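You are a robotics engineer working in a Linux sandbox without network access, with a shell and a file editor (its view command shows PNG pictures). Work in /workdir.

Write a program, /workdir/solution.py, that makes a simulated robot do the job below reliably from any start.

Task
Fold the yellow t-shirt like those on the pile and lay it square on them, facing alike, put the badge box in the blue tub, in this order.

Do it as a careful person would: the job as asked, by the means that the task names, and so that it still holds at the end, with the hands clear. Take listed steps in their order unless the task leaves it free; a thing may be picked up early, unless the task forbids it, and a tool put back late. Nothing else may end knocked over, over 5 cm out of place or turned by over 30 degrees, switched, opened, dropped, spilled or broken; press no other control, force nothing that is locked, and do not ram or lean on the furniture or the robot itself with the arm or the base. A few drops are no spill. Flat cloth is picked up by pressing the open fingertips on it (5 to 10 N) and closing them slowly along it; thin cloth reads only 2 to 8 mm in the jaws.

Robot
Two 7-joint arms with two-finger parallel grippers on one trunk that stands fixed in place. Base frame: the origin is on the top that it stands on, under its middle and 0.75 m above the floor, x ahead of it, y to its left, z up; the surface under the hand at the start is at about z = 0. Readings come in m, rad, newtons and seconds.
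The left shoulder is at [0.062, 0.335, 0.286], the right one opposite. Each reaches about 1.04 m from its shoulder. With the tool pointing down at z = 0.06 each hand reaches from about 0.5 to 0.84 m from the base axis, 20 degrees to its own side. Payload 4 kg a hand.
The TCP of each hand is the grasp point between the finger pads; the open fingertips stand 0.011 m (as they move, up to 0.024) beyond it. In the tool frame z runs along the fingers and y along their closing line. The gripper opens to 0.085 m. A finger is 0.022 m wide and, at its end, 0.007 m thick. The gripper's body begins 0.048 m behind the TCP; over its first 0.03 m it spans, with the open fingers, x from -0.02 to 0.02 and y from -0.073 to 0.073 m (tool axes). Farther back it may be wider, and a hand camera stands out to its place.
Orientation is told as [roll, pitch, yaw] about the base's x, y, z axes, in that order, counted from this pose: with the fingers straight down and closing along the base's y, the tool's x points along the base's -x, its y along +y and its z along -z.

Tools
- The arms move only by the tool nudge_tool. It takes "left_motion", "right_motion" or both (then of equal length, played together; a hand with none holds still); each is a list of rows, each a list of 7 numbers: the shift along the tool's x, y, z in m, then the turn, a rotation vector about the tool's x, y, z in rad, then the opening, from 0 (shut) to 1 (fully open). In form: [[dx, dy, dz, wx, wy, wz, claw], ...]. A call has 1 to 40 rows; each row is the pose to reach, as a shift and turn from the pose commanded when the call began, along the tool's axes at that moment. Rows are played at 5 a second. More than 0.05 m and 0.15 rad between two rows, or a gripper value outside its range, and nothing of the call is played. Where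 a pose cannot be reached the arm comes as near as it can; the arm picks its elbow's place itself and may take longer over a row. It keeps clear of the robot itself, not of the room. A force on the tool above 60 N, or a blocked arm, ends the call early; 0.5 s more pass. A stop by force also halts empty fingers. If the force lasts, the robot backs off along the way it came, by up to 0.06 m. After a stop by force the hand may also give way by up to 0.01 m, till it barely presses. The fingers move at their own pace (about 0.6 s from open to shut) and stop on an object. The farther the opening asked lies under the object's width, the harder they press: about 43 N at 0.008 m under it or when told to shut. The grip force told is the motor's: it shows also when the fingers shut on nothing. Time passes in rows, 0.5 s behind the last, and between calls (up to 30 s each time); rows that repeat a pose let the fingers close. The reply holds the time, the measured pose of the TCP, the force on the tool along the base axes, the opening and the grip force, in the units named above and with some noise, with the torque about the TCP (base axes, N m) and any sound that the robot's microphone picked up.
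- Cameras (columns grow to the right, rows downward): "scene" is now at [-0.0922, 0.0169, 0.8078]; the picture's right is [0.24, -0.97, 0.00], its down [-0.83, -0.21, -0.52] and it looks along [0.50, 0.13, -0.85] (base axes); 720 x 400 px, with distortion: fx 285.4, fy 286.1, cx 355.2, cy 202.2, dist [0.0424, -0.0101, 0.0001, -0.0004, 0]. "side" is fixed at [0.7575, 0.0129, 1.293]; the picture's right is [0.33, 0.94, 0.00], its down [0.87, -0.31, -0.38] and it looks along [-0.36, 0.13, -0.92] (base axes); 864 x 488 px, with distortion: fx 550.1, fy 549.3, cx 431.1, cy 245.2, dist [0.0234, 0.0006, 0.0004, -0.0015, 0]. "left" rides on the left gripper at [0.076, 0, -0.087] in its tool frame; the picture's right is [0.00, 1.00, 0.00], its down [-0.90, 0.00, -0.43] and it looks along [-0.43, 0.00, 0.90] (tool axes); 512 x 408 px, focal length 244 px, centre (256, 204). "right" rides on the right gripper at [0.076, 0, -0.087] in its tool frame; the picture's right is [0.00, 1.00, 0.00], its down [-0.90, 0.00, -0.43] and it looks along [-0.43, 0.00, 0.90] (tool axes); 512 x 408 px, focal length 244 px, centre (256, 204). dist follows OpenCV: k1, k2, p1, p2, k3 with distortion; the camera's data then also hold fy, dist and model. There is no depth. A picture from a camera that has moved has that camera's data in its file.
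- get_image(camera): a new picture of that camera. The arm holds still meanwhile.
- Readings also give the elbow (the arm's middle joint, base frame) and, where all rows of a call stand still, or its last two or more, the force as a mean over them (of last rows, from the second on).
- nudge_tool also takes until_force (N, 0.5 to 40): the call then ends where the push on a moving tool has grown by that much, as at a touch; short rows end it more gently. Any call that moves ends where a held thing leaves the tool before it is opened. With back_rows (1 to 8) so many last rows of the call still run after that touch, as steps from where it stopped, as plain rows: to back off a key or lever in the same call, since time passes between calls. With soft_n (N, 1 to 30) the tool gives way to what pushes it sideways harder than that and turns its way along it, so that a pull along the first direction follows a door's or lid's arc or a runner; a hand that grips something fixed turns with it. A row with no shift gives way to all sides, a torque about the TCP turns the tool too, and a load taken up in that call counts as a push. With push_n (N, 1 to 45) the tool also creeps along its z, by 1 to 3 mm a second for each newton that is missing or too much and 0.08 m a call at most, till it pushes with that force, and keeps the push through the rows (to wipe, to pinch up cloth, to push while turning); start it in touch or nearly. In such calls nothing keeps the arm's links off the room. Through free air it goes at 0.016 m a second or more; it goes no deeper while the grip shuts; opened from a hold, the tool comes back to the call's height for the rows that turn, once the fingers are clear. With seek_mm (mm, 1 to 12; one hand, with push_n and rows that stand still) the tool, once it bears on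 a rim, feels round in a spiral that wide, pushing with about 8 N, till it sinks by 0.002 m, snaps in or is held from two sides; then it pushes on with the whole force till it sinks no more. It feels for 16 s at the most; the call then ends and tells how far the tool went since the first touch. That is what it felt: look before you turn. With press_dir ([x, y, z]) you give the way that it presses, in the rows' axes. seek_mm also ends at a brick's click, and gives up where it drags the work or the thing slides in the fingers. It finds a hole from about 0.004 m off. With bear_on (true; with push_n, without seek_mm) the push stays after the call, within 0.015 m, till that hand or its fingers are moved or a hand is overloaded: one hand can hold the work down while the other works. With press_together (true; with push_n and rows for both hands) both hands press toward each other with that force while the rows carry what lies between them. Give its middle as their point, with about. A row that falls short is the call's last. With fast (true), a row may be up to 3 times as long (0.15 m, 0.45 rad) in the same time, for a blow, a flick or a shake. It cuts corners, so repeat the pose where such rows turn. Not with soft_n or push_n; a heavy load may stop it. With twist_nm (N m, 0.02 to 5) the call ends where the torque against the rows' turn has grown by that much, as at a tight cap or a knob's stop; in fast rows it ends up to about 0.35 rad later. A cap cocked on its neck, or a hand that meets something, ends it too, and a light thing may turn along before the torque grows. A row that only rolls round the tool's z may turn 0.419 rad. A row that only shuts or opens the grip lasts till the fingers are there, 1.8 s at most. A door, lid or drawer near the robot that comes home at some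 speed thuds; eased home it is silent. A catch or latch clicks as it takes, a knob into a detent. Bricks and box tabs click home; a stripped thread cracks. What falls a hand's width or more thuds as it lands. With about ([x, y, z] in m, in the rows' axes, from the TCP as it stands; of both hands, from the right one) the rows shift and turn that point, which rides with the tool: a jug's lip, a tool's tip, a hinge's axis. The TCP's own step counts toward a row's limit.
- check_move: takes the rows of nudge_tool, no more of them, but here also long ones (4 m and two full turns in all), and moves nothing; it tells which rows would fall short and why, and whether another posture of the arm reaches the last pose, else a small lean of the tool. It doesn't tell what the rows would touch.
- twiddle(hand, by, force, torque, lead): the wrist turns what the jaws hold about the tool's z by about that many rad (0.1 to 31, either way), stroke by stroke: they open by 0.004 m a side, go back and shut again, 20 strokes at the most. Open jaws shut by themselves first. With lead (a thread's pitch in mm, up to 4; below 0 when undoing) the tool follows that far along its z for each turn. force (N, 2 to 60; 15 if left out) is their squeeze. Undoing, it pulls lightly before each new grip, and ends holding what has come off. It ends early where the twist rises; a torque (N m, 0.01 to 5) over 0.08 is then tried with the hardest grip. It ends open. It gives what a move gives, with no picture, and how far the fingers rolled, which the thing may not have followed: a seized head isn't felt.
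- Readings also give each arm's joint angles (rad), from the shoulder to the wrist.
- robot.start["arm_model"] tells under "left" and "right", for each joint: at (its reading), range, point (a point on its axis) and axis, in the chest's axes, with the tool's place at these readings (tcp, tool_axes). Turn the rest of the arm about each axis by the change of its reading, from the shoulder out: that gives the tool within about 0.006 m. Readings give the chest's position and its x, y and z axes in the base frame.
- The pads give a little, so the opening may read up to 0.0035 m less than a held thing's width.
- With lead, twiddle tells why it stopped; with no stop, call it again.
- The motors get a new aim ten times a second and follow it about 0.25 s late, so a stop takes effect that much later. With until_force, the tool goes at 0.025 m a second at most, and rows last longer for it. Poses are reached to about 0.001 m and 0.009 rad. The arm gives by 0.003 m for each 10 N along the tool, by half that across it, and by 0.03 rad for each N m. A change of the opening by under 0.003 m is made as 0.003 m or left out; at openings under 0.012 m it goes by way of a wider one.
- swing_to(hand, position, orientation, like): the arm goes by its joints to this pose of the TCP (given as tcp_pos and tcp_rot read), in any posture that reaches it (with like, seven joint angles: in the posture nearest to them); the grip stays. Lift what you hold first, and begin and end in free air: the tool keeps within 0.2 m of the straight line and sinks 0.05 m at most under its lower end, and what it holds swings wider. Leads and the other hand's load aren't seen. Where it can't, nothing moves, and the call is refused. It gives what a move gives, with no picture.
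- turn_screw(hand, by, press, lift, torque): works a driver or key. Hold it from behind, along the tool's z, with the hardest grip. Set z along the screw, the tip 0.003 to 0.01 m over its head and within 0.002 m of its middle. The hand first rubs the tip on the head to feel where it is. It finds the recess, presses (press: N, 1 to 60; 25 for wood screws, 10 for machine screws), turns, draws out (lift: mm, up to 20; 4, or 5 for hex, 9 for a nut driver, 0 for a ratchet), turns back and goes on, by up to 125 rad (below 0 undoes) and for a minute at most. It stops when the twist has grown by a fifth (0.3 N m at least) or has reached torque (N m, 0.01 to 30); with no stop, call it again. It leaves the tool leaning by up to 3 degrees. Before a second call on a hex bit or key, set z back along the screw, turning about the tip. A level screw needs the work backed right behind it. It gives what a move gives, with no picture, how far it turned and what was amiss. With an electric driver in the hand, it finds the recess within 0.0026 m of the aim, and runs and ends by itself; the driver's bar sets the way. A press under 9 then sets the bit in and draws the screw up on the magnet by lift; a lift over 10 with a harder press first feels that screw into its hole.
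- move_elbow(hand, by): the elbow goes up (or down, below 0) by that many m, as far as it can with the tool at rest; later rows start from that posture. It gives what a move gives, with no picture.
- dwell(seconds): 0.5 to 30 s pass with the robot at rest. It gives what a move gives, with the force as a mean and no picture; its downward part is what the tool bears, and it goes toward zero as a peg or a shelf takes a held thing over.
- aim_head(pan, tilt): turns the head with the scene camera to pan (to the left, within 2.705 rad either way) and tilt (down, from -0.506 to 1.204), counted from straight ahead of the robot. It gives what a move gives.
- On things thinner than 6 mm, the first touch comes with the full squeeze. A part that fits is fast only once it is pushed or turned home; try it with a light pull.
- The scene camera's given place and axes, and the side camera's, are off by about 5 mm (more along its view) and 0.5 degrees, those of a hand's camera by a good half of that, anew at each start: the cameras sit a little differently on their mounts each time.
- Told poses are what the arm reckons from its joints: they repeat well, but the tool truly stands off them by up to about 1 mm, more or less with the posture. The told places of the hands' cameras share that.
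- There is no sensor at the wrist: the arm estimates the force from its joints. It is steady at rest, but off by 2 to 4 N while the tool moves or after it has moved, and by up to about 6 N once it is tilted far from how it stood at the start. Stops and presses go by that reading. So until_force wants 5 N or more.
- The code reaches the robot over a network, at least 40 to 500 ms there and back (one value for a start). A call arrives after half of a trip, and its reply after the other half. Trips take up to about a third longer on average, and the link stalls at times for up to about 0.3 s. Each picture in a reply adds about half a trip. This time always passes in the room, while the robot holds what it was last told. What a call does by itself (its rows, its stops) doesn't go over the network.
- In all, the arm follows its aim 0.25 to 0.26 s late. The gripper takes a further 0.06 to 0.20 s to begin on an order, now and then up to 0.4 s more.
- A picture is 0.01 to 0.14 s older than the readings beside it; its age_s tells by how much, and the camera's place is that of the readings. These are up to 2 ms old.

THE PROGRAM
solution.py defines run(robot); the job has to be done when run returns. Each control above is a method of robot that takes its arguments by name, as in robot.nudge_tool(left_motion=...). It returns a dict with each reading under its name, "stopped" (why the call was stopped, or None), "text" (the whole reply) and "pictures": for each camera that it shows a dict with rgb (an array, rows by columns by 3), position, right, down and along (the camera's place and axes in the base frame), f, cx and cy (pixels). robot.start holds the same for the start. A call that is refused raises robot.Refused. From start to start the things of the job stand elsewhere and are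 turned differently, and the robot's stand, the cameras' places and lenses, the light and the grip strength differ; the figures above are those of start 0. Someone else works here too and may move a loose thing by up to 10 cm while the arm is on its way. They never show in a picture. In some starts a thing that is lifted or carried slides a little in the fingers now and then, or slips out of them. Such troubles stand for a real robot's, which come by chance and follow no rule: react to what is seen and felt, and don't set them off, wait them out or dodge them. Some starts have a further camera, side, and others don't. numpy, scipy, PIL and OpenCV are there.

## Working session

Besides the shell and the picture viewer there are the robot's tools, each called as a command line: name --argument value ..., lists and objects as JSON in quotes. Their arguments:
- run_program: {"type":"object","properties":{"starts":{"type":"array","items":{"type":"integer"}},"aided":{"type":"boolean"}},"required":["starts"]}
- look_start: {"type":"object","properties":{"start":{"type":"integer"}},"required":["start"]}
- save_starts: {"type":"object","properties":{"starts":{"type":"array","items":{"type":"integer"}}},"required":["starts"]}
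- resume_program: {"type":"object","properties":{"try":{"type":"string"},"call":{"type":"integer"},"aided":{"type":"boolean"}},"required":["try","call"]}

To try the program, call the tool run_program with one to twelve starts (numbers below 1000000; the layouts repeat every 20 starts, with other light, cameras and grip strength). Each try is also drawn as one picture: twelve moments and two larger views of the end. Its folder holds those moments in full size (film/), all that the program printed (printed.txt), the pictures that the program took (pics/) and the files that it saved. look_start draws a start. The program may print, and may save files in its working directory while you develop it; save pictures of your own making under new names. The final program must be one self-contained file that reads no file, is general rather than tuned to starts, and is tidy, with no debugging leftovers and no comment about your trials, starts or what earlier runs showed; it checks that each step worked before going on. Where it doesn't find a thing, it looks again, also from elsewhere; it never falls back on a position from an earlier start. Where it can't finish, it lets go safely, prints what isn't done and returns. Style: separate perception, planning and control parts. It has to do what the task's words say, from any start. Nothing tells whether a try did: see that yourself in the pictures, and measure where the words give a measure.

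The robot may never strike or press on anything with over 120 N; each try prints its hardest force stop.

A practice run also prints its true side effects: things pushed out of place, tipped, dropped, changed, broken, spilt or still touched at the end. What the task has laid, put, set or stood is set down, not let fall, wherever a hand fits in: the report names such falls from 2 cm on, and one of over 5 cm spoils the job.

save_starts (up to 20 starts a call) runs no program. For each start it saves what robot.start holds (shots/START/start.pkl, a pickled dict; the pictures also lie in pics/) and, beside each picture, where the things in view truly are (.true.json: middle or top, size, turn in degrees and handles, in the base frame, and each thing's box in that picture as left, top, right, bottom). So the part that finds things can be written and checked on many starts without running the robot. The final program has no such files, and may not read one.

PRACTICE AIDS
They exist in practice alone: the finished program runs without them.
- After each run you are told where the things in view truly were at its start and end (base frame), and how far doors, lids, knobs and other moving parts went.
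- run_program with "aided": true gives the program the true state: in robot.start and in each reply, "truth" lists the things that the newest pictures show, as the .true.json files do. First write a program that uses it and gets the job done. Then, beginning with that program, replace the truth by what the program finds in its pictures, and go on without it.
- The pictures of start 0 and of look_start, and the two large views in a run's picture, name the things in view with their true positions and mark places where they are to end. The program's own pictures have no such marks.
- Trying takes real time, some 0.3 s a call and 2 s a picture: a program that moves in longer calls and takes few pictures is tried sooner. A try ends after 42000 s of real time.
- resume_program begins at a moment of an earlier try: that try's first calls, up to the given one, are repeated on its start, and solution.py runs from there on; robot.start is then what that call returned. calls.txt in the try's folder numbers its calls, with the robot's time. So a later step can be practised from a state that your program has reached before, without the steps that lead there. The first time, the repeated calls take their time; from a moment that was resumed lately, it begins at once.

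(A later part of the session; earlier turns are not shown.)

```bash
cd /workdir; cat src/f_shirt.py
```

```text
# ================================================================ the job: the shirt

PINCH_FORCE = 8.0
DIAGONAL = 0.705                # a shirt that hangs this long is held by two opposite corners
LOWEST_REACH = 0.18             # z under which a level hand's camera would meet the basket
TIP_GUESSES = ((0.03, 0.01), (0.035, 0.06), (0.035, -0.035), (0.05, 0.03))     # rise and depth
SPREAD_Y, HALVED_X = 0.045, 0.48    # where the middle line of the flat and of the halved shirt lies
# (x, z) of the shoulders: the shirt hangs beyond the table and is drawn over its edge, which flattens it.
SPREADING = ((0.77, 0.51), (0.36, 0.14), (0.16, 0.14), (0.15, 0.015))
# (y, z) of the cross fold: both layers are drawn straight while only their ends touch, and then laid down.
HALVING = ((-0.225, 0.41), (-0.205, 0.35), (-0.163, 0.28), (0.0, 0.25), (0.175, 0.025), (0.2, 0.01))
SIDE_FOLD_SLACK = 0.012         # what a side fold's rounding takes up
CROSS_FOLD_SLACK = 0.008        # what the cross fold's rounding adds to the length
HEM_GRIP = 0.055                # how far from the hem it is pinched together with the chest
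NEAR_COLLAR = (0.088, 0.122)    # v of that pinch; farther down, the collar would droop
FOLD_GRIP = 0.012               # how far from the cross fold's edge it is pinched
RELIEF_LOOKS = ((0.0, 0.025), (-0.06, -0.01), (0.0, -0.05), (0.06, -0.01))
MOST_STEPS = 32
LAST_FRESH_START = 18           # after so many steps the shirt is left on the pile as it lies


class Folder:
    """Spreads the shirt out, folds it and lays it on the pile."""

    def __init__(self, rig, desk):
        self.rig, self.desk = rig, desk
        self.tried = []
        self.steps = 0
        self.was_over_pile = self.neat = False

    # ---------------------------------------------------------------- gripping

    def require(self, *hands):
        if not all(self.rig.holds_cloth(hand) for hand in hands):
            raise Trouble('the shirt is not in the fingers')

    def pinch(self, spots, height=0.0, gap=PINCH_GAP):
        """Press the open fingertips on flat cloth and close them along it. Spots: hand -> (point, yaw)."""
        down = {hand: touching(hand, at_height(point, height + 0.004), yaw, gap)
                for hand, (point, yaw) in spots.items()}
        self.rig.hop({hand: shifted(down[hand], (0, 0, 0.04)) for hand in down}, {**down, 'speed': 0.1})
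        closing = np.r_[gap, np.linspace(gap, 0.007, int(gap / 0.025) + 2), 0]
        for gaps in (closing, (0, 0)):
            tracks = {hand: np.array([shifted(self.rig.now[hand], gap=step) for step in gaps]) for hand in down}
            if self.rig.play(tracks, push_n=PINCH_FORCE):
                break
        self.require(*down)

    def release(self, *hands):
        """Open the fingers; near the table, draw them out along their length."""
        loose = {hand: shifted(self.rig.now[hand], gap=min(self.rig.gap(hand) + 0.035, OPEN)) for hand in hands}
        lifted = {hand: shifted(there, -0.11 * (there[2] < 0.2) * tool_axes(*there[3:6])[:, 2]) for hand, there in loose.items()}
        self.rig.try_move(loose, {'rows': 1}, lifted, speed=0.25)

    def put_down(self):
        """Lower whatever the hands hold to the table's middle and let go of it."""
        hands = [hand for hand in HANDS if self.rig.holds_cloth(hand)]
        if hands:
            spots = {hand: (0.45, -0.02 + 0.12 * SIDE[hand] * (len(hands) - 1)) for hand in hands}
            high = max(0.4 if len(hands) > 1 else 0.65, *(self.rig.tip(hand)[2] for hand in hands))
            for hand in set(HANDS) - set(hands):
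                self.release(hand)
                self.rig.try_move({hand: upright(hand, (0.42, 0.45 * SIDE[hand], 0.35), gap=OPEN)})
            self.rig.try_move(*({hand: upright(hand, (*spots[hand], z)) for hand in hands} for z in (high, 0.05)))
        self.release(*HANDS)

    # ---------------------------------------------------------------- looking

    def survey(self):
        """Look at the table with both hands and the head, and again from elsewhere if no cloth shows."""
        for shift, rise in OTHER_LOOKS:
            self.rig.settle({hand: viewpoint(hand, np.add((0.43, y), shift), 0.42 + rise, 90.0 * SIDE[hand])
                             for hand, y in (('left', 0.31), ('right', -0.07))})
            cloth = Cloth([self.rig.look(camera) for camera in (*HANDS, 'scene')], self.desk.pile)
            if cloth.area:
                break
        return cloth

    def look_closely(self, middle, yaw):
        """See half of the shirt in one picture."""
        self.rig.settle({'left': upright('left', (0.46, 0.45, 0.42), gap=OPEN),
                         'right': viewpoint('right', middle, 0.41, easy_yaw('right', middle, yaw))})
        return Cloth([self.rig.look('right')], self.desk.pile)

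    def look_at_pile(self):
        """Views of the pile from places side by side."""
        self.rig.hop({'right': upright('right', (0.42, -0.2, 0.35), gap=OPEN)})
        middle, views = viewpoint('left', self.desk.pile.origin, 0.4, 90.0), []
        for shift in RELIEF_LOOKS:
            self.rig.hop({'left': shifted(middle, (*shift, 0))})
            views.append(self.rig.look('left'))
        return views

    # ---------------------------------------------------------------- from a heap to two corners

    def pick_up(self, cloth):
        """Take the heap by a fold on its top; give the hand that has it."""
        rig = self.rig
        hand = 'left' if cloth.thickest_spot()[1] > 0.15 and self.desk.board_is_home() else 'right'
        rig.hop({OTHER[hand]: parked(OTHER[hand]), hand: viewpoint(hand, cloth.thickest_spot(), 0.33)})
        spot = Cloth([rig.look(hand)], self.desk.pile, 0.05).thickest_spot()
        for z in (0.085, 0.055, 0.03) if cloth.area < 0.12 else ():
            down = upright(hand, at_height(spot, z), gap=0.06)
            rig.try_move({hand: shifted(down, (0, 0, 0.08))}, {hand: down}, {hand: shifted(down, gap=0)}, speed=0.3)
            if rig.holds_cloth(hand):
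                return hand
        self.pinch({hand: (spot, outward(hand, spot))})
        return hand

    def pick_up_by_collar(self, cloth, place, height):
        """Take the shirt beside its collar, or anywhere if no cloth lies there; give the hand that has it."""
        hand, spots = collar_spots(cloth, place)
        if not len(spots):
            return self.pick_up(cloth)
        self.rig.hop({OTHER[hand]: parked(OTHER[hand])})
        untried, yaw = iter(spots), easy_yaw(hand, spots[0], place.angle + 90)
        persist(lambda: self.pinch({hand: (next(untried), yaw)}, height), lambda: self.release(hand), len(spots))
        return hand

    def hang_up(self, holder, height):
        """Raise the shirt clear of the table, which is then cleared, and make the other hand ready."""
        rig, taker = self.rig, OTHER[holder]
        rig.move({holder: overhead(holder, rig.tip(holder))}, {holder: hanging_pose(holder, height)}, speed=0.35, calm=6)
        self.require(holder)
        if holder == 'right' and not self.desk.board_is_home():
            self.desk.slide_board(self.desk.homes['pile'][1])
        rig.turn_level(taker, reaching_in(taker, (0.6, 0.1 * SIDE[taker], 0.35), 0.2, OPEN))

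    def find_tip(self, holder, rise, depth):
        """Bring the free hand's camera level with the lowest lobe; give its place once it is still."""
        rig, taker, last = self.rig, OTHER[holder], None
        for _ in range(8):
            self.require(holder)
            head = rig.look('scene')
            hanging = hanging_cloth(head, rig.tip(holder), self.desk.pile)
            if not len(hanging):
                continue
            rough = lowest_part(hanging, 0.02)
            height = max(rough[2] + 0.02, LOWEST_REACH)
            if abs(height - rig.tip(taker)[2]) > 0.07:
                rig.move({taker: reaching_in(taker, at_height(rig.tip(holder), height), 0.17, OPEN)})
                continue
            tip = hanging_tip(rig.look(taker), head, rig.tip(holder), self.desk.pile, rise, depth)
            if tip is not None and last is not None and norm(tip - last) < 0.025:
                return (tip + last) / 2
            last = tip
        if last is None:
            raise Trouble('the end of the hanging shirt is not to be seen')
        return last

    def take_tip(self, holder):
        """Grip the lowest lobe of the hanging shirt with the free hand."""
        rig, taker = self.rig, OTHER[holder]
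        for rise, depth in TIP_GUESSES:
            tip = self.find_tip(holder, rise, depth)
            there = reaching_in(taker, tip, -0.02, OPEN)
            rig.try_move({taker: reaching_in(taker, tip, 0.08, OPEN)}, {taker: there, 'speed': 0.2},
                         {taker: shifted(there, gap=0)})
            if rig.holds_cloth(taker):
                return
            rig.move({taker: reaching_in(taker, at_height(rig.tip(holder), tip[2]), 0.17, OPEN)})
        raise Trouble('the end of the hanging shirt cannot be gripped')

    def hand_over(self, holder):
        """Raise the lower grip over the upper one, which then lets go."""
        rig, riser = self.rig, OTHER[holder]
        length = norm(rig.tip(holder) - rig.tip(riser)) - 0.03
        top = hanging_pose(riser, 0.97)
        below = top[:3] + length * np.array([0, 0.2 * SIDE[holder], -0.98])
        end = {riser: top, holder: reaching_in(holder, below, 0.0, 0.0)}
        rig.move(*wheel(rig.now, end, riser), speed=0.35, calm=5)
        rig.move({holder: shifted(end[holder], gap=OPEN)}, {'rows': 2},
                 {holder: reaching_in(holder, below, 0.15, OPEN)},
                 {holder: reaching_in(holder, at_height(top, 0.26), 0.17, OPEN)})

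    def take_corners(self, holder):
        """Regrip by the lowest point till the hands have two opposite corners, and hold them level.

        The hand that held the shirt first also takes the last corner, which decides the face that is laid down.
        """
        rig = self.rig
        for regrips in range(6):
            self.take_tip(holder)
            length = norm(rig.tip('left') - rig.tip('right'))
            if regrips % 2 and length > DIAGONAL - 0.012 * (regrips - 1):
                break
            self.hand_over(holder)
            holder = OTHER[holder]
        else:
            raise Trouble('the shirt does not unfurl')
        end = {hand: upright(hand, (0.70, 0.155 + SIDE[hand] * length / 2, 0.55), 90.0 * SIDE[hand]) for hand in HANDS}
        rig.move(*wheel(rig.now, end, OTHER[holder]), speed=0.35, calm=5)
        self.require(*HANDS)

    def lay_doubled(self, cloth, place, height=0.0):
        """Take the shirt by two corners and lay it doubled along that diagonal, which bares the shoulders."""
        holder = self.pick_up_by_collar(cloth, place, height) if place else self.pick_up(cloth)
        self.hang_up(holder, 0.97 if place else 0.85)
        self.tried.clear()
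        self.take_corners(holder)
        self.rig.carry(Hold(self.rig.now), (0.73, 0.155, 0.5, 90), (0.215, 0.155, 0.015, 90), calm=3)
        self.release(*HANDS)

    # ---------------------------------------------------------------- spreading and folding

    def spread(self, cloth, place):
        """Lift the shirt by its shoulders and lay it out on its other face, with the hem away from the robot."""
        rig = self.rig
        self.pinch(fold_line_pinches(shoulder_spots(cloth, place), 90))
        hold = Hold(rig.now)
        x, start, _, line = hold.stance
        y = SPREAD_Y + (hold.stance[:2] - place.origin) @ direction(line)
        rig.carry(hold, (max(x, 0.48), (start + y) / 2, 0.3, (line + 90) / 2), (0.62, y, 0.64, 90), (0.78, y, 0.61, 90))
        self.require(*HANDS)
        rig.carry(hold, *((x, y, z, 90) for x, z in SPREADING), calm=3)
        self.release(*HANDS)

    def fold_in_half(self):
        """Lift the spread shirt by both side seams, turn its chest to the right and lay it down chest up."""
        rig, high = self.rig, HALVING[0][1]
        cloth = self.look_closely(np.array([0.5, SPREAD_Y]), 0.0)
        place = cloth.find_hem()
        if not place or not cloth.shows_ink():
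            raise Trouble('the shirt does not lie spread out with its print up')
        spots = seam_spots(cloth, place, self.desk.pile.size[0] - CROSS_FOLD_SLACK)
        span = 2 * (HALF_WIDTH - EDGE_GRIP)
        if not 0.82 < norm(spots[1] - spots[0]) / span < 1.1:
            raise Trouble('the shirt does not lie flat')
        self.pinch(fold_line_pinches(spots, 180))
        hold = Hold(rig.now)
        x, y, _, line = hold.stance
        rig.tauten(hold, span - 0.004)
        rig.carry(hold, (x, y, 0.2, line), (x, y, high, line), (HALVED_X, -0.05, high, 180), (HALVED_X, *HALVING[0], 180))
        self.require(*HANDS)
        rig.carry(hold, *((HALVED_X, y, z, 180) for y, z in HALVING[1:]), speed=0.25, calm=3)
        self.release(*HANDS)

    def lay_on_pile(self, cloth, place):
        """Pinch both layers along one side fold and let the shirt down on the pile in a zigzag."""
        rig, pile = self.rig, self.desk.pile
        u = pile.size[1] / 2 + SIDE_FOLD_SLACK
        misfits = fold_misfits(cloth, place, pile.size[0])
        fold = pile.size[0] + misfits[1]
        grips = np.array([(u, np.clip(2 * fold - SHIRT_LENGTH + HEM_GRIP, *NEAR_COLLAR)), (u, fold - FOLD_GRIP)])
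        self.pinch(fold_line_pinches(place.world(grips), pile.angle), gap=DEEP_PINCH_GAP)
        hold = Hold(rig.now)
        x, y, _, line = hold.stance
        stances = zigzag(pile, grips - (0, misfits.mean() / 2))
        self.was_over_pile = True
        rig.carry(hold, (x - 0.05, y, 0.2, line), (x - 0.12, y, stances[0][2], line), stances[0], speed=0.25)
        self.require(*HANDS)
        rig.carry(hold, *stances[1:], speed=0.2, calm=2)
        self.release(*HANDS)

    # ---------------------------------------------------------------- the whole fold

    def check_on_pile(self):
        """Tell whether the shirt stays on the pile; if it does not lie square, begin it anew."""
        desk, pile = self.desk, self.desk.pile
        views = self.look_at_pile()
        cloth = Cloth(views[:1], None, pile.top + FOLDED_HEIGHT)
        place = cloth.find_print(desk.ink)
        self.neat = bool(place) and lies_square(Relief(views, pile), place, pile)
        if self.neat or self.steps > LAST_FRESH_START:
            desk.pile = Block(*pile.origin, pile.angle, pile.size + (0, 0, FOLDED_HEIGHT))
            return True
        print('Trying again: the shirt does not lie square.')
        self.lay_doubled(cloth, place or collar_place(pile), pile.top)
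        return False

    def next_step(self):
        """Do what the shirt, as it lies, needs next; tell whether it is then on the pile."""
        desk = self.desk
        whole = self.survey()
        if self.was_over_pile and whole.area < 0.015:
            return self.check_on_pile()
        if not whole.area:
            raise Trouble('the shirt is not to be seen')
        place = whole.find_print(desk.ink)
        if place:
            cloth = self.look_closely(place.world((0, 0.22)), place.angle + 90)
            place = cloth.find_print(desk.ink)
        if place and is_halved(cloth, place, desk.pile) and self.may_try('lay on pile'):
            desk.shirt_end = whole.points[whole.mask][:, 1].max() + 0.012
            desk.slide_board(max(PILE_NEAR, desk.shirt_end + BOARD[1] / 2))
            desk.shirt_end = TABLE[0, 1]
            self.lay_on_pile(cloth, place)
            return self.check_on_pile()
        neck = whole.find_neck() if desk.board_is_home() and not place else None
        if neck and self.may_try('spread'):
            self.spread(whole, neck)
            self.fold_in_half()
        else:
            self.lay_doubled(whole, place if self.may_try('take by the collar') else None)
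        return False

    def may_try(self, step):
        """Allow each step three times since the shirt was last shaken out."""
        self.tried.append(step)
        return self.tried.count(step) <= 3

    def fold(self):
        while self.steps < MOST_STEPS:
            self.steps += 1
            try:
                if self.next_step():
                    return
            except Trouble as trouble:
                print(f'Trying again: {trouble}.')
                self.put_down()
        raise Trouble('the shirt could not be folded')


# ================================================================ the job

def run(robot):
    rig = Rig(robot)
    desk = Desk(rig)
    folder = Folder(rig, desk)
    to_do = [('find the things', lambda: persist(desk.survey, rig.withdraw)),
             ('make room', lambda: persist(desk.make_room, desk.let_go)),
             ('fold the shirt onto the pile', folder.fold),
             ('put the moved things back', lambda: persist(desk.put_back, desk.let_go)),
             ('put the badge box in the tub', lambda: persist(desk.put_box_in_tub, desk.let_go)),
             ('take the hands away', rig.withdraw)]
    for index, (_, step) in enumerate(to_do):
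        try:
            step()
        except Trouble as trouble:
            print(f'Giving up: {trouble}. Not done: ' + ', '.join(name for name, _ in to_do[index:]) + '.')
            return
    print('The badge box is in the tub, and the shirt is on the pile'
          + ('.' if folder.neat else ', but not done neatly.'))
```

```bash
cd /workdir; cat src/e_desk.py; cat dev/trace.py dev/b4.py; cat dev/an22.py
```

```text
# ================================================================ the job: the rigid things

LEFT_ZONE = np.array([[0.1, 0.3], [0.76, 0.94]])    # where the pile, the box and the tub are sought
RIGHT_ZONE = np.array([[0.2, -0.45], [0.6, 0.05]])  # where the basket's middle is sought
BASKET_ASIDE = -0.375           # y of the basket's middle while the shirt is spread out
PILE_NEAR = 0.325               # y of the pile's middle where both hands reach over it
FREE_UP_TO = 0.40               # y up to which the table is needed for the shirt
OTHER_LOOKS = (((0.0, 0.0), 0.0), ((0.03, -0.06), 0.08), ((-0.06, 0.05), 0.08), ((0.0, -0.12), 0.14))


class Desk:
    """Finds the rigid things, makes room among them, puts them back and moves the box."""

    def __init__(self, rig):
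        self.rig = rig
        self.pile = self.basket = self.box = self.tray = self.tub = None
        self.homes = {}
        self.ink = None                 # the print on the pile's topmost shirt
        self.shirt_end = TABLE[0, 1]    # y up to which yellow cloth is not the pile's

    # ---------------------------------------------------------------- finding

    def search(self, hand, name, point, height, finder, yaw=0.0):
        for shift, rise in OTHER_LOOKS:
            self.rig.hop({hand: viewpoint(hand, np.add(point, shift), height + rise, yaw)})
            found = finder(self.rig.look(hand))
            if found is not None:
                return found
        raise Trouble(f'the {name} is not to be seen')

    def find_pile(self, near, top):
        zone = (np.maximum(near - (0.3, 0.25), (0.0, self.shirt_end)), np.minimum(near + (0.3, 0.25), TABLE[1] + 0.02))
        self.pile = self.search('left', 'pile', near, 0.4, lambda view: find_pile(view, zone, top), 90.0)
        return self.pile

    def find_basket(self):
        middle = RIGHT_ZONE.mean(0)
        self.basket = self.search('right', 'basket', self.basket.origin if self.basket else middle, 0.42,
                                  lambda view: find_rim(view, BASKET, middle, 0.25, np.arange(-40, 41, 2)))
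        return self.basket

    def find_small_thing(self, name, last, colour, size, foot):
        """Find the box or the tub from close by; if it is not known yet, from afar first."""
        def finder(view):
            return find_block(view, colour, size, foot, LEFT_ZONE)

        last = last or self.search('left', name, LEFT_ZONE.mean(0) + (0.17, 0), 0.36, finder)
        return self.search('left', name, last.origin, 0.2, finder)

    def find_box(self):
        self.box = self.find_small_thing('badge box', self.box, is_red, BOX, FLOOR_THICKNESS)
        return self.box

    def find_tub(self):
        self.tub = self.find_small_thing('blue tub', self.tub, is_blue, TUB, 0.0)
        return self.tub

    def find_tray(self):
        near = (self.tray or self.box).origin
        self.tray = self.search('left', 'tray', near, 0.22,
                                lambda view: find_rim(view, TRAY, near, 0.11, np.arange(-90, 90, 4)))
        return self.tray

    def survey(self):
        """Find everything, and feel how high the pile is."""
        self.rig.unwind('right', viewpoint('right', RIGHT_ZONE.mean(0), 0.42))
        self.rig.unwind('left', viewpoint('left', LEFT_ZONE.mean(0) + (0.17, 0), 0.36))
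        self.rig.aim_head((0.55, 0.085, 0.07))
        self.find_tub()
        self.find_box()
        self.find_tray()
        pile = self.find_pile(LEFT_ZONE.mean(0) + (-0.04, 0.1), 0.04)
        above = upright('left', at_height(pile.origin, pile.top + 0.04), 0.0)
        self.rig.hop({'left': above})
        self.rig.try_move({'left': shifted(above, (0, 0, -0.07))}, speed=0.025, until_force=6)
        self.homes['pile'] = self.find_pile(pile.origin, self.rig.tip('left')[2]).origin.copy()
        self.ink = read_print(self.rig.look('left'), self.pile)

    # ---------------------------------------------------------------- sliding

    def push(self, hand, x, start, end, z, yaw):
        """Push along y with both open fingertips."""
        down, there = (upright(hand, (x, y, z - tip_shortfall(OPEN)), yaw, OPEN) for y in (start, end))
        back = shifted(there, (0, 0.012 * np.sign(start - end), 0))
        self.rig.hop({hand: shifted(down, (0, 0, 0.08))}, clearance=0.18)
        self.rig.try_move({hand: down}, speed=0.025, until_force=8)
        if self.rig.tip(hand)[2] < down[2] + 0.003:
            self.rig.move({hand: down}, {hand: there, 'speed': 0.1}, {hand: back}, {hand: shifted(back, (0, 0, 0.18))})

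    def slide_basket(self, y):
        """Push the basket's left wall from outside or inside till its middle is at y."""
        for _ in range(4):
            basket = self.find_basket()
            self.homes.setdefault('basket', basket.origin.copy())
            if abs(basket.origin[1] - y) < 0.022:
                return
            side = np.sign(basket.origin[1] - y)
            wall = basket.origin[1] + BASKET[1] / 2
            end = y + BASKET[1] / 2 + side * (FINGER_WIDTH / 2 + 0.002)
            self.push('right', basket.origin[0], wall + side * 0.035, end, 0.016, 90.0)
            basket.origin[1] = y
        raise Trouble('the basket does not slide')

    def slide_board(self, y):
        """Push the board under the pile till its middle is at y."""
        for _ in range(4):
            x, now = self.find_pile(self.pile.origin, self.pile.top).origin
            if abs(now - y) < 0.035:
                return
            side = np.sign(now - y)
            edge = side * (BOARD[1] + FINGER_WIDTH) / 2
            self.push('left', x, now + edge + side * 0.025, y + edge, 0.0015, 90.0 * side)
            self.pile.origin[1] += y - now
        raise Trouble('the board does not slide')

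    def board_is_home(self):
        return abs(self.pile.origin[1] - self.homes['pile'][1]) < 0.05

    def slide_tray(self, goal):
        """Drag the tray to a point by the box that stands in it."""
        for _ in range(4):
            tray = self.find_tray()
            self.homes.setdefault('tray', tray.origin.copy())
            if norm(tray.origin - goal) < 0.015:
                return
            self.grip_box()
            if not tray.covers(self.box.origin, -0.02):
                self.set_box_down(tray)
            grip = self.rig.now['left']
            play = 0.011 * unit(goal - tray.origin)
            ends = [upright('left', at_height(point, grip[2]), grip[3] - grip[5], grip[6]) for point in (goal + play, goal)]
            self.rig.move(*({'left': end} for end in ends), speed=0.06)
            self.let_box_go()
            tray.origin, self.box.origin = goal, goal
        raise Trouble('the tray does not slide')

    def make_room(self):
        corners = np.vstack([self.tray.corners(), self.box.corners()])
        board_end = Block(*self.pile.origin, self.pile.angle, BOARD).corners()[:, 0].max()
        if corners[:, 0].min() < board_end + 0.01 or corners[:, 1].min() < FREE_UP_TO:
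            extent = np.ptp(self.tray.corners(), axis=0) / 2
            self.slide_tray(np.array([max(self.tray.origin[0], board_end + 0.025 + extent[0]),
                                      self.tub.corners()[:, 1].min() - 0.012 - extent[1]]))
        self.slide_basket(BASKET_ASIDE)

    def put_back(self):
        self.rig.withdraw()
        self.slide_board(self.homes['pile'][1])
        self.slide_basket(self.homes['basket'][1])
        if 'tray' in self.homes:
            self.slide_tray(self.homes['tray'])

    def let_go(self):
        """Stand the box on whatever is under it, if it is in the hand, and lift the hands."""
        if self.holds_box():
            self.rig.try_move({'left': shifted(self.rig.now['left'], (0, 0, -0.07))}, speed=0.02, until_force=6)
            self.let_box_go()
        self.rig.withdraw()

    # ---------------------------------------------------------------- the box

    def holds_box(self):
        gap = self.rig.gap('left')
        return abs(gap - BOX[1]) < 0.007 and self.rig.state['left_grip_force'] > 5

    def grip_box(self):
        for _ in range(5):
            box = self.find_box()
            yaw = easy_yaw('left', box.origin, box.angle)
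            above, down = (upright('left', at_height(box.origin, z), yaw, OPEN) for z in (box.top + 0.02, 0.014))
            self.rig.hop({'left': above})
            again = find_block(self.rig.look('left'), is_red, BOX, FLOOR_THICKNESS, LEFT_ZONE)
            if again is None or norm(again.origin - box.origin) > 0.01:
                continue
            if self.rig.try_move({'left': down}, speed=0.025, until_force=8):
                self.rig.move({'left': shifted(down, gap=BOX[1] - 0.004), 'rows': 4}, {'rows': 2})
                if self.holds_box():
                    return
            self.let_box_go()
        raise Trouble('the badge box cannot be gripped')

    def set_box_down(self, vessel):
        """Carry the box low over the rims and lower it into the tray or the tub till it stands."""
        grip = self.rig.now['left'].copy()
        over = upright('left', at_height(vessel.origin, grip[2] + TUB[2] + 0.008),
                       easy_yaw('left', vessel.origin, vessel.angle), grip[6])
        self.rig.move({'left': shifted(grip, (0, 0, over[2] - grip[2]))}, {'left': over}, speed=0.12)
        if not self.holds_box():
            raise Trouble('the badge box slipped out')
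        self.rig.try_move({'left': shifted(over, (0, 0, grip[2] - over[2] - 0.008))}, speed=0.02, until_force=6)
        if self.rig.tip('left')[2] > grip[2] + 0.02:
            self.rig.hop({'left': shifted(grip, (0, 0, 0.01))}, {'left': grip, 'speed': 0.03}, clearance=over[2])
            raise Trouble('the badge box did not go in')
        self.box.origin = vessel.origin.copy()

    def let_box_go(self):
        loose = shifted(self.rig.now['left'], gap=max(self.rig.gap('left'), BOX[1] + 0.014))
        self.rig.move({'left': loose}, {'rows': 2}, {'left': shifted(loose, (0, 0, 0.09)), 'speed': 0.15})

    def put_box_in_tub(self):
        for _ in range(4):
            tub = self.find_tub()
            if tub.covers(self.find_box().origin, -0.015):
                return
            self.grip_box()
            try:
                self.set_box_down(tub)
            except Trouble as trouble:
                print(f'Trying again: {trouble}.')
            self.let_box_go()
        raise Trouble('the badge box does not stay in the tub')


for _n in ('pick_up', 'pick_up_by_collar', 'hang_up', 'find_tip', 'take_tip', 'hand_over', 'take_corners', 'check_on_pile', 'look_closely'): trace(Folder, _n)
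trace(Folder, 'pinch', ('left', 'right'))
for _n in ('lay_doubled', 'spread', 'fold_in_half', 'lay_on_pile'): trace(Folder, _n, ('side',))
for _n in ('survey', 'find_basket', 'find_pile', 'find_box', 'find_tray', 'find_tub', 'slide_basket', 'slide_board', 'slide_tray', 'put_box_in_tub'): trace(Desk, _n)
for _n in ('is_halved', 'hanging_tip', 'collar_spots', 'fold_misfits', 'shoulder_spots', 'seam_spots'): trace(None, _n)
_carry = Rig.carry
def _c(self, hold, *st, **k):
    _carry(self, hold, *st, **k); log('   stance', hold.stance, round(hold.span, 3))
    if st[-1][2] > 0.2: PX.snap('side', *(['scene'] if st[-1][0] < .7 else []))
Rig.carry = _c
_pd = Folder.put_down
def _put_down(self):
    log('PUT DOWN'); PX.snap('scene', 'side'); _pd(self)
Folder.put_down = _put_down
_ns = Folder.next_step
def _nx(self):
    global RIG; RIG = self.rig
    save_state(self); log(f'> [{PX.n}] t={PX.t} next_step'); return _ns(self)
Folder.next_step = _nx
_sq = lies_square
def _truth(): 
    t = PX.truth.get('yellow t-shirt') or {}
    return {k: t[k] for k in ('corners', 'neck', 'top_z', 'lies_open') if k in t}
def lies_square(relief, place, pile):
    t = collar_place(pile); m = PRINT_ZONE.mean(0); ok = _sq(relief, place, pile)
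    log(f'  SQUARE [{PX.n}] offset', t.local(place.world(m)) - m, 'angle', round(wrap(place.angle - t.angle), 1),
        'edges', relief.edges().round(3).tolist(), 'strays', relief.strays(),
        'rise', np.percentile(relief.rise, (80, 95, 99.5)), ok, _truth())
    im = cv2.applyColorMap(np.uint8(np.clip((relief.rise + 0.02) / 0.09, 0, 1) * 255), cv2.COLORMAP_JET) * relief.cloth[..., None].astype(np.uint8)
    box = np.array([(-pile.size[1] / 2, 0), (pile.size[1] / 2, pile.size[0])]); c = np.rint((box - (-0.2, -0.05)) / CELL).astype(int)
    cv2.rectangle(im, tuple(map(int, c[0, ::-1])), tuple(map(int, c[1, ::-1])), (255, 255, 255)); cv2.imwrite(f'relief{PX.n:03d}.png', im)
    PX.snap('side', 'scene')
    log(f'  LAID [{PX.n}] 0 {LOOP_ROOM} {LAY_TURNS[0]}')
    return ok
_ih = is_halved
def is_halved(cloth, place, pile):
    ok = _ih(cloth, place, pile); length = pile.size[0]; m = fold_misfits(cloth, place, length)
    chest = place.world(grid((-0.15, 0.055), (0.15, length - 0.03), 0.01)); cover = (cloth.distance(chest) < 0).mean()
    log('  HALVED', ok, m, 'angle', round(place.angle, 1), 'cover', round(cover, 3), 'neckline', round(abs(cloth.distance(place.world(top_edge(np.linspace(-0.13, 0.13, 27))))).max(), 3))
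    return ok
trace(Rig, 'tauten')
trace(Cloth, 'find_hem'); trace(None, 'lies_square'); trace(Rig, 'turn_level')
def dev_run(robot):
    _run(robot); PX.snap('side', 'scene'); log(f'FINAL [{PX.n}]', _truth())
from real import *
import pickle
S=pickle.load(open('/tmp/doubled.pkl','rb'))
def find_neck(self):
    line = top_edge(np.linspace(-0.13, 0.13, 27)) - top_edge(0.0)
    def misfits(origins, angle, droop=0.0):
        bent = line + droop * (line[:, :1] / 0.13) ** 2 * (0, 1)
        on, under = (origins[..., None, :] + Place(0, 0, angle).world(part) for part in (bent, bent[::3] + (0, 0.03)))
        return np.concatenate([self.distance(on), np.maximum(self.distance(under) + 0.015, 0),
                               0.02 * (1 - self._read(self.seen.view(np.uint8), on))], -1)
    rim = self.points[self.mask & (self.outside_by > -1.5 * CELL)][::2]
    tries = [(costs.min(), *rim[costs.argmin()], angle, droop) for angle in range(20, 165, 5) for droop in (0.0, 0.016)
             for costs in [np.linalg.norm(misfits(rim, angle, droop), axis=-1)]]
    fits=[least_squares(lambda p: misfits(p[:2], *p[2:]), guess[1:], x_scale=(1, 1, 500, 1), bounds=((-9,-9,-999,-0.01),(9,9,999,0.025))) for guess in sorted(tries)[:12]]
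    best=min(fits,key=lambda f:f.cost)
    return best.x,norm(best.fun)/27**.5
def ends(self):
    solid=largest_patch(ndimage.binary_opening(self.mask,iterations=6))
    pts=self.points[ndimage.binary_dilation(solid,iterations=8)&self.mask]
    hull=cv2.convexHull(np.float32(pts))[:,0]; D=np.linalg.norm(hull[:,None]-hull,axis=-1)
    e=sorted(hull[list(np.unravel_index(D.argmax(),D.shape))],key=lambda e:-e[1])
    return np.array(e,float),[ (np.linalg.norm(pts-x,axis=1)<0.25).sum()*CELL**2 for x in e]
for key,(d,t,ink) in S.items():
    c=Cloth.__new__(Cloth); c.__dict__=d
    x,m=find_neck(c); e,a=ends(c); P=np.array(t['own_corners']+[t['neck']])[:,:2]
    L=Place(*e[1],heading(e[0]-e[1])); 
    print(key,f'm {m:.4f} droop {x[3]:.3f} err {norm(x[:2]-P[4]):.2f} x {x[0]:.2f} a {x[2]:.0f} clear {-L.local(x[:2])[1]:.3f}  area {c.area:.3f}',' '.join(f"{'0123N'[np.linalg.norm(P-q,axis=1).argmin()]}:{np.linalg.norm(P-q,axis=1).min():.2f}" for q in e),np.round(a,3),f'{norm(e[0]-e[1]):.3f}')
```

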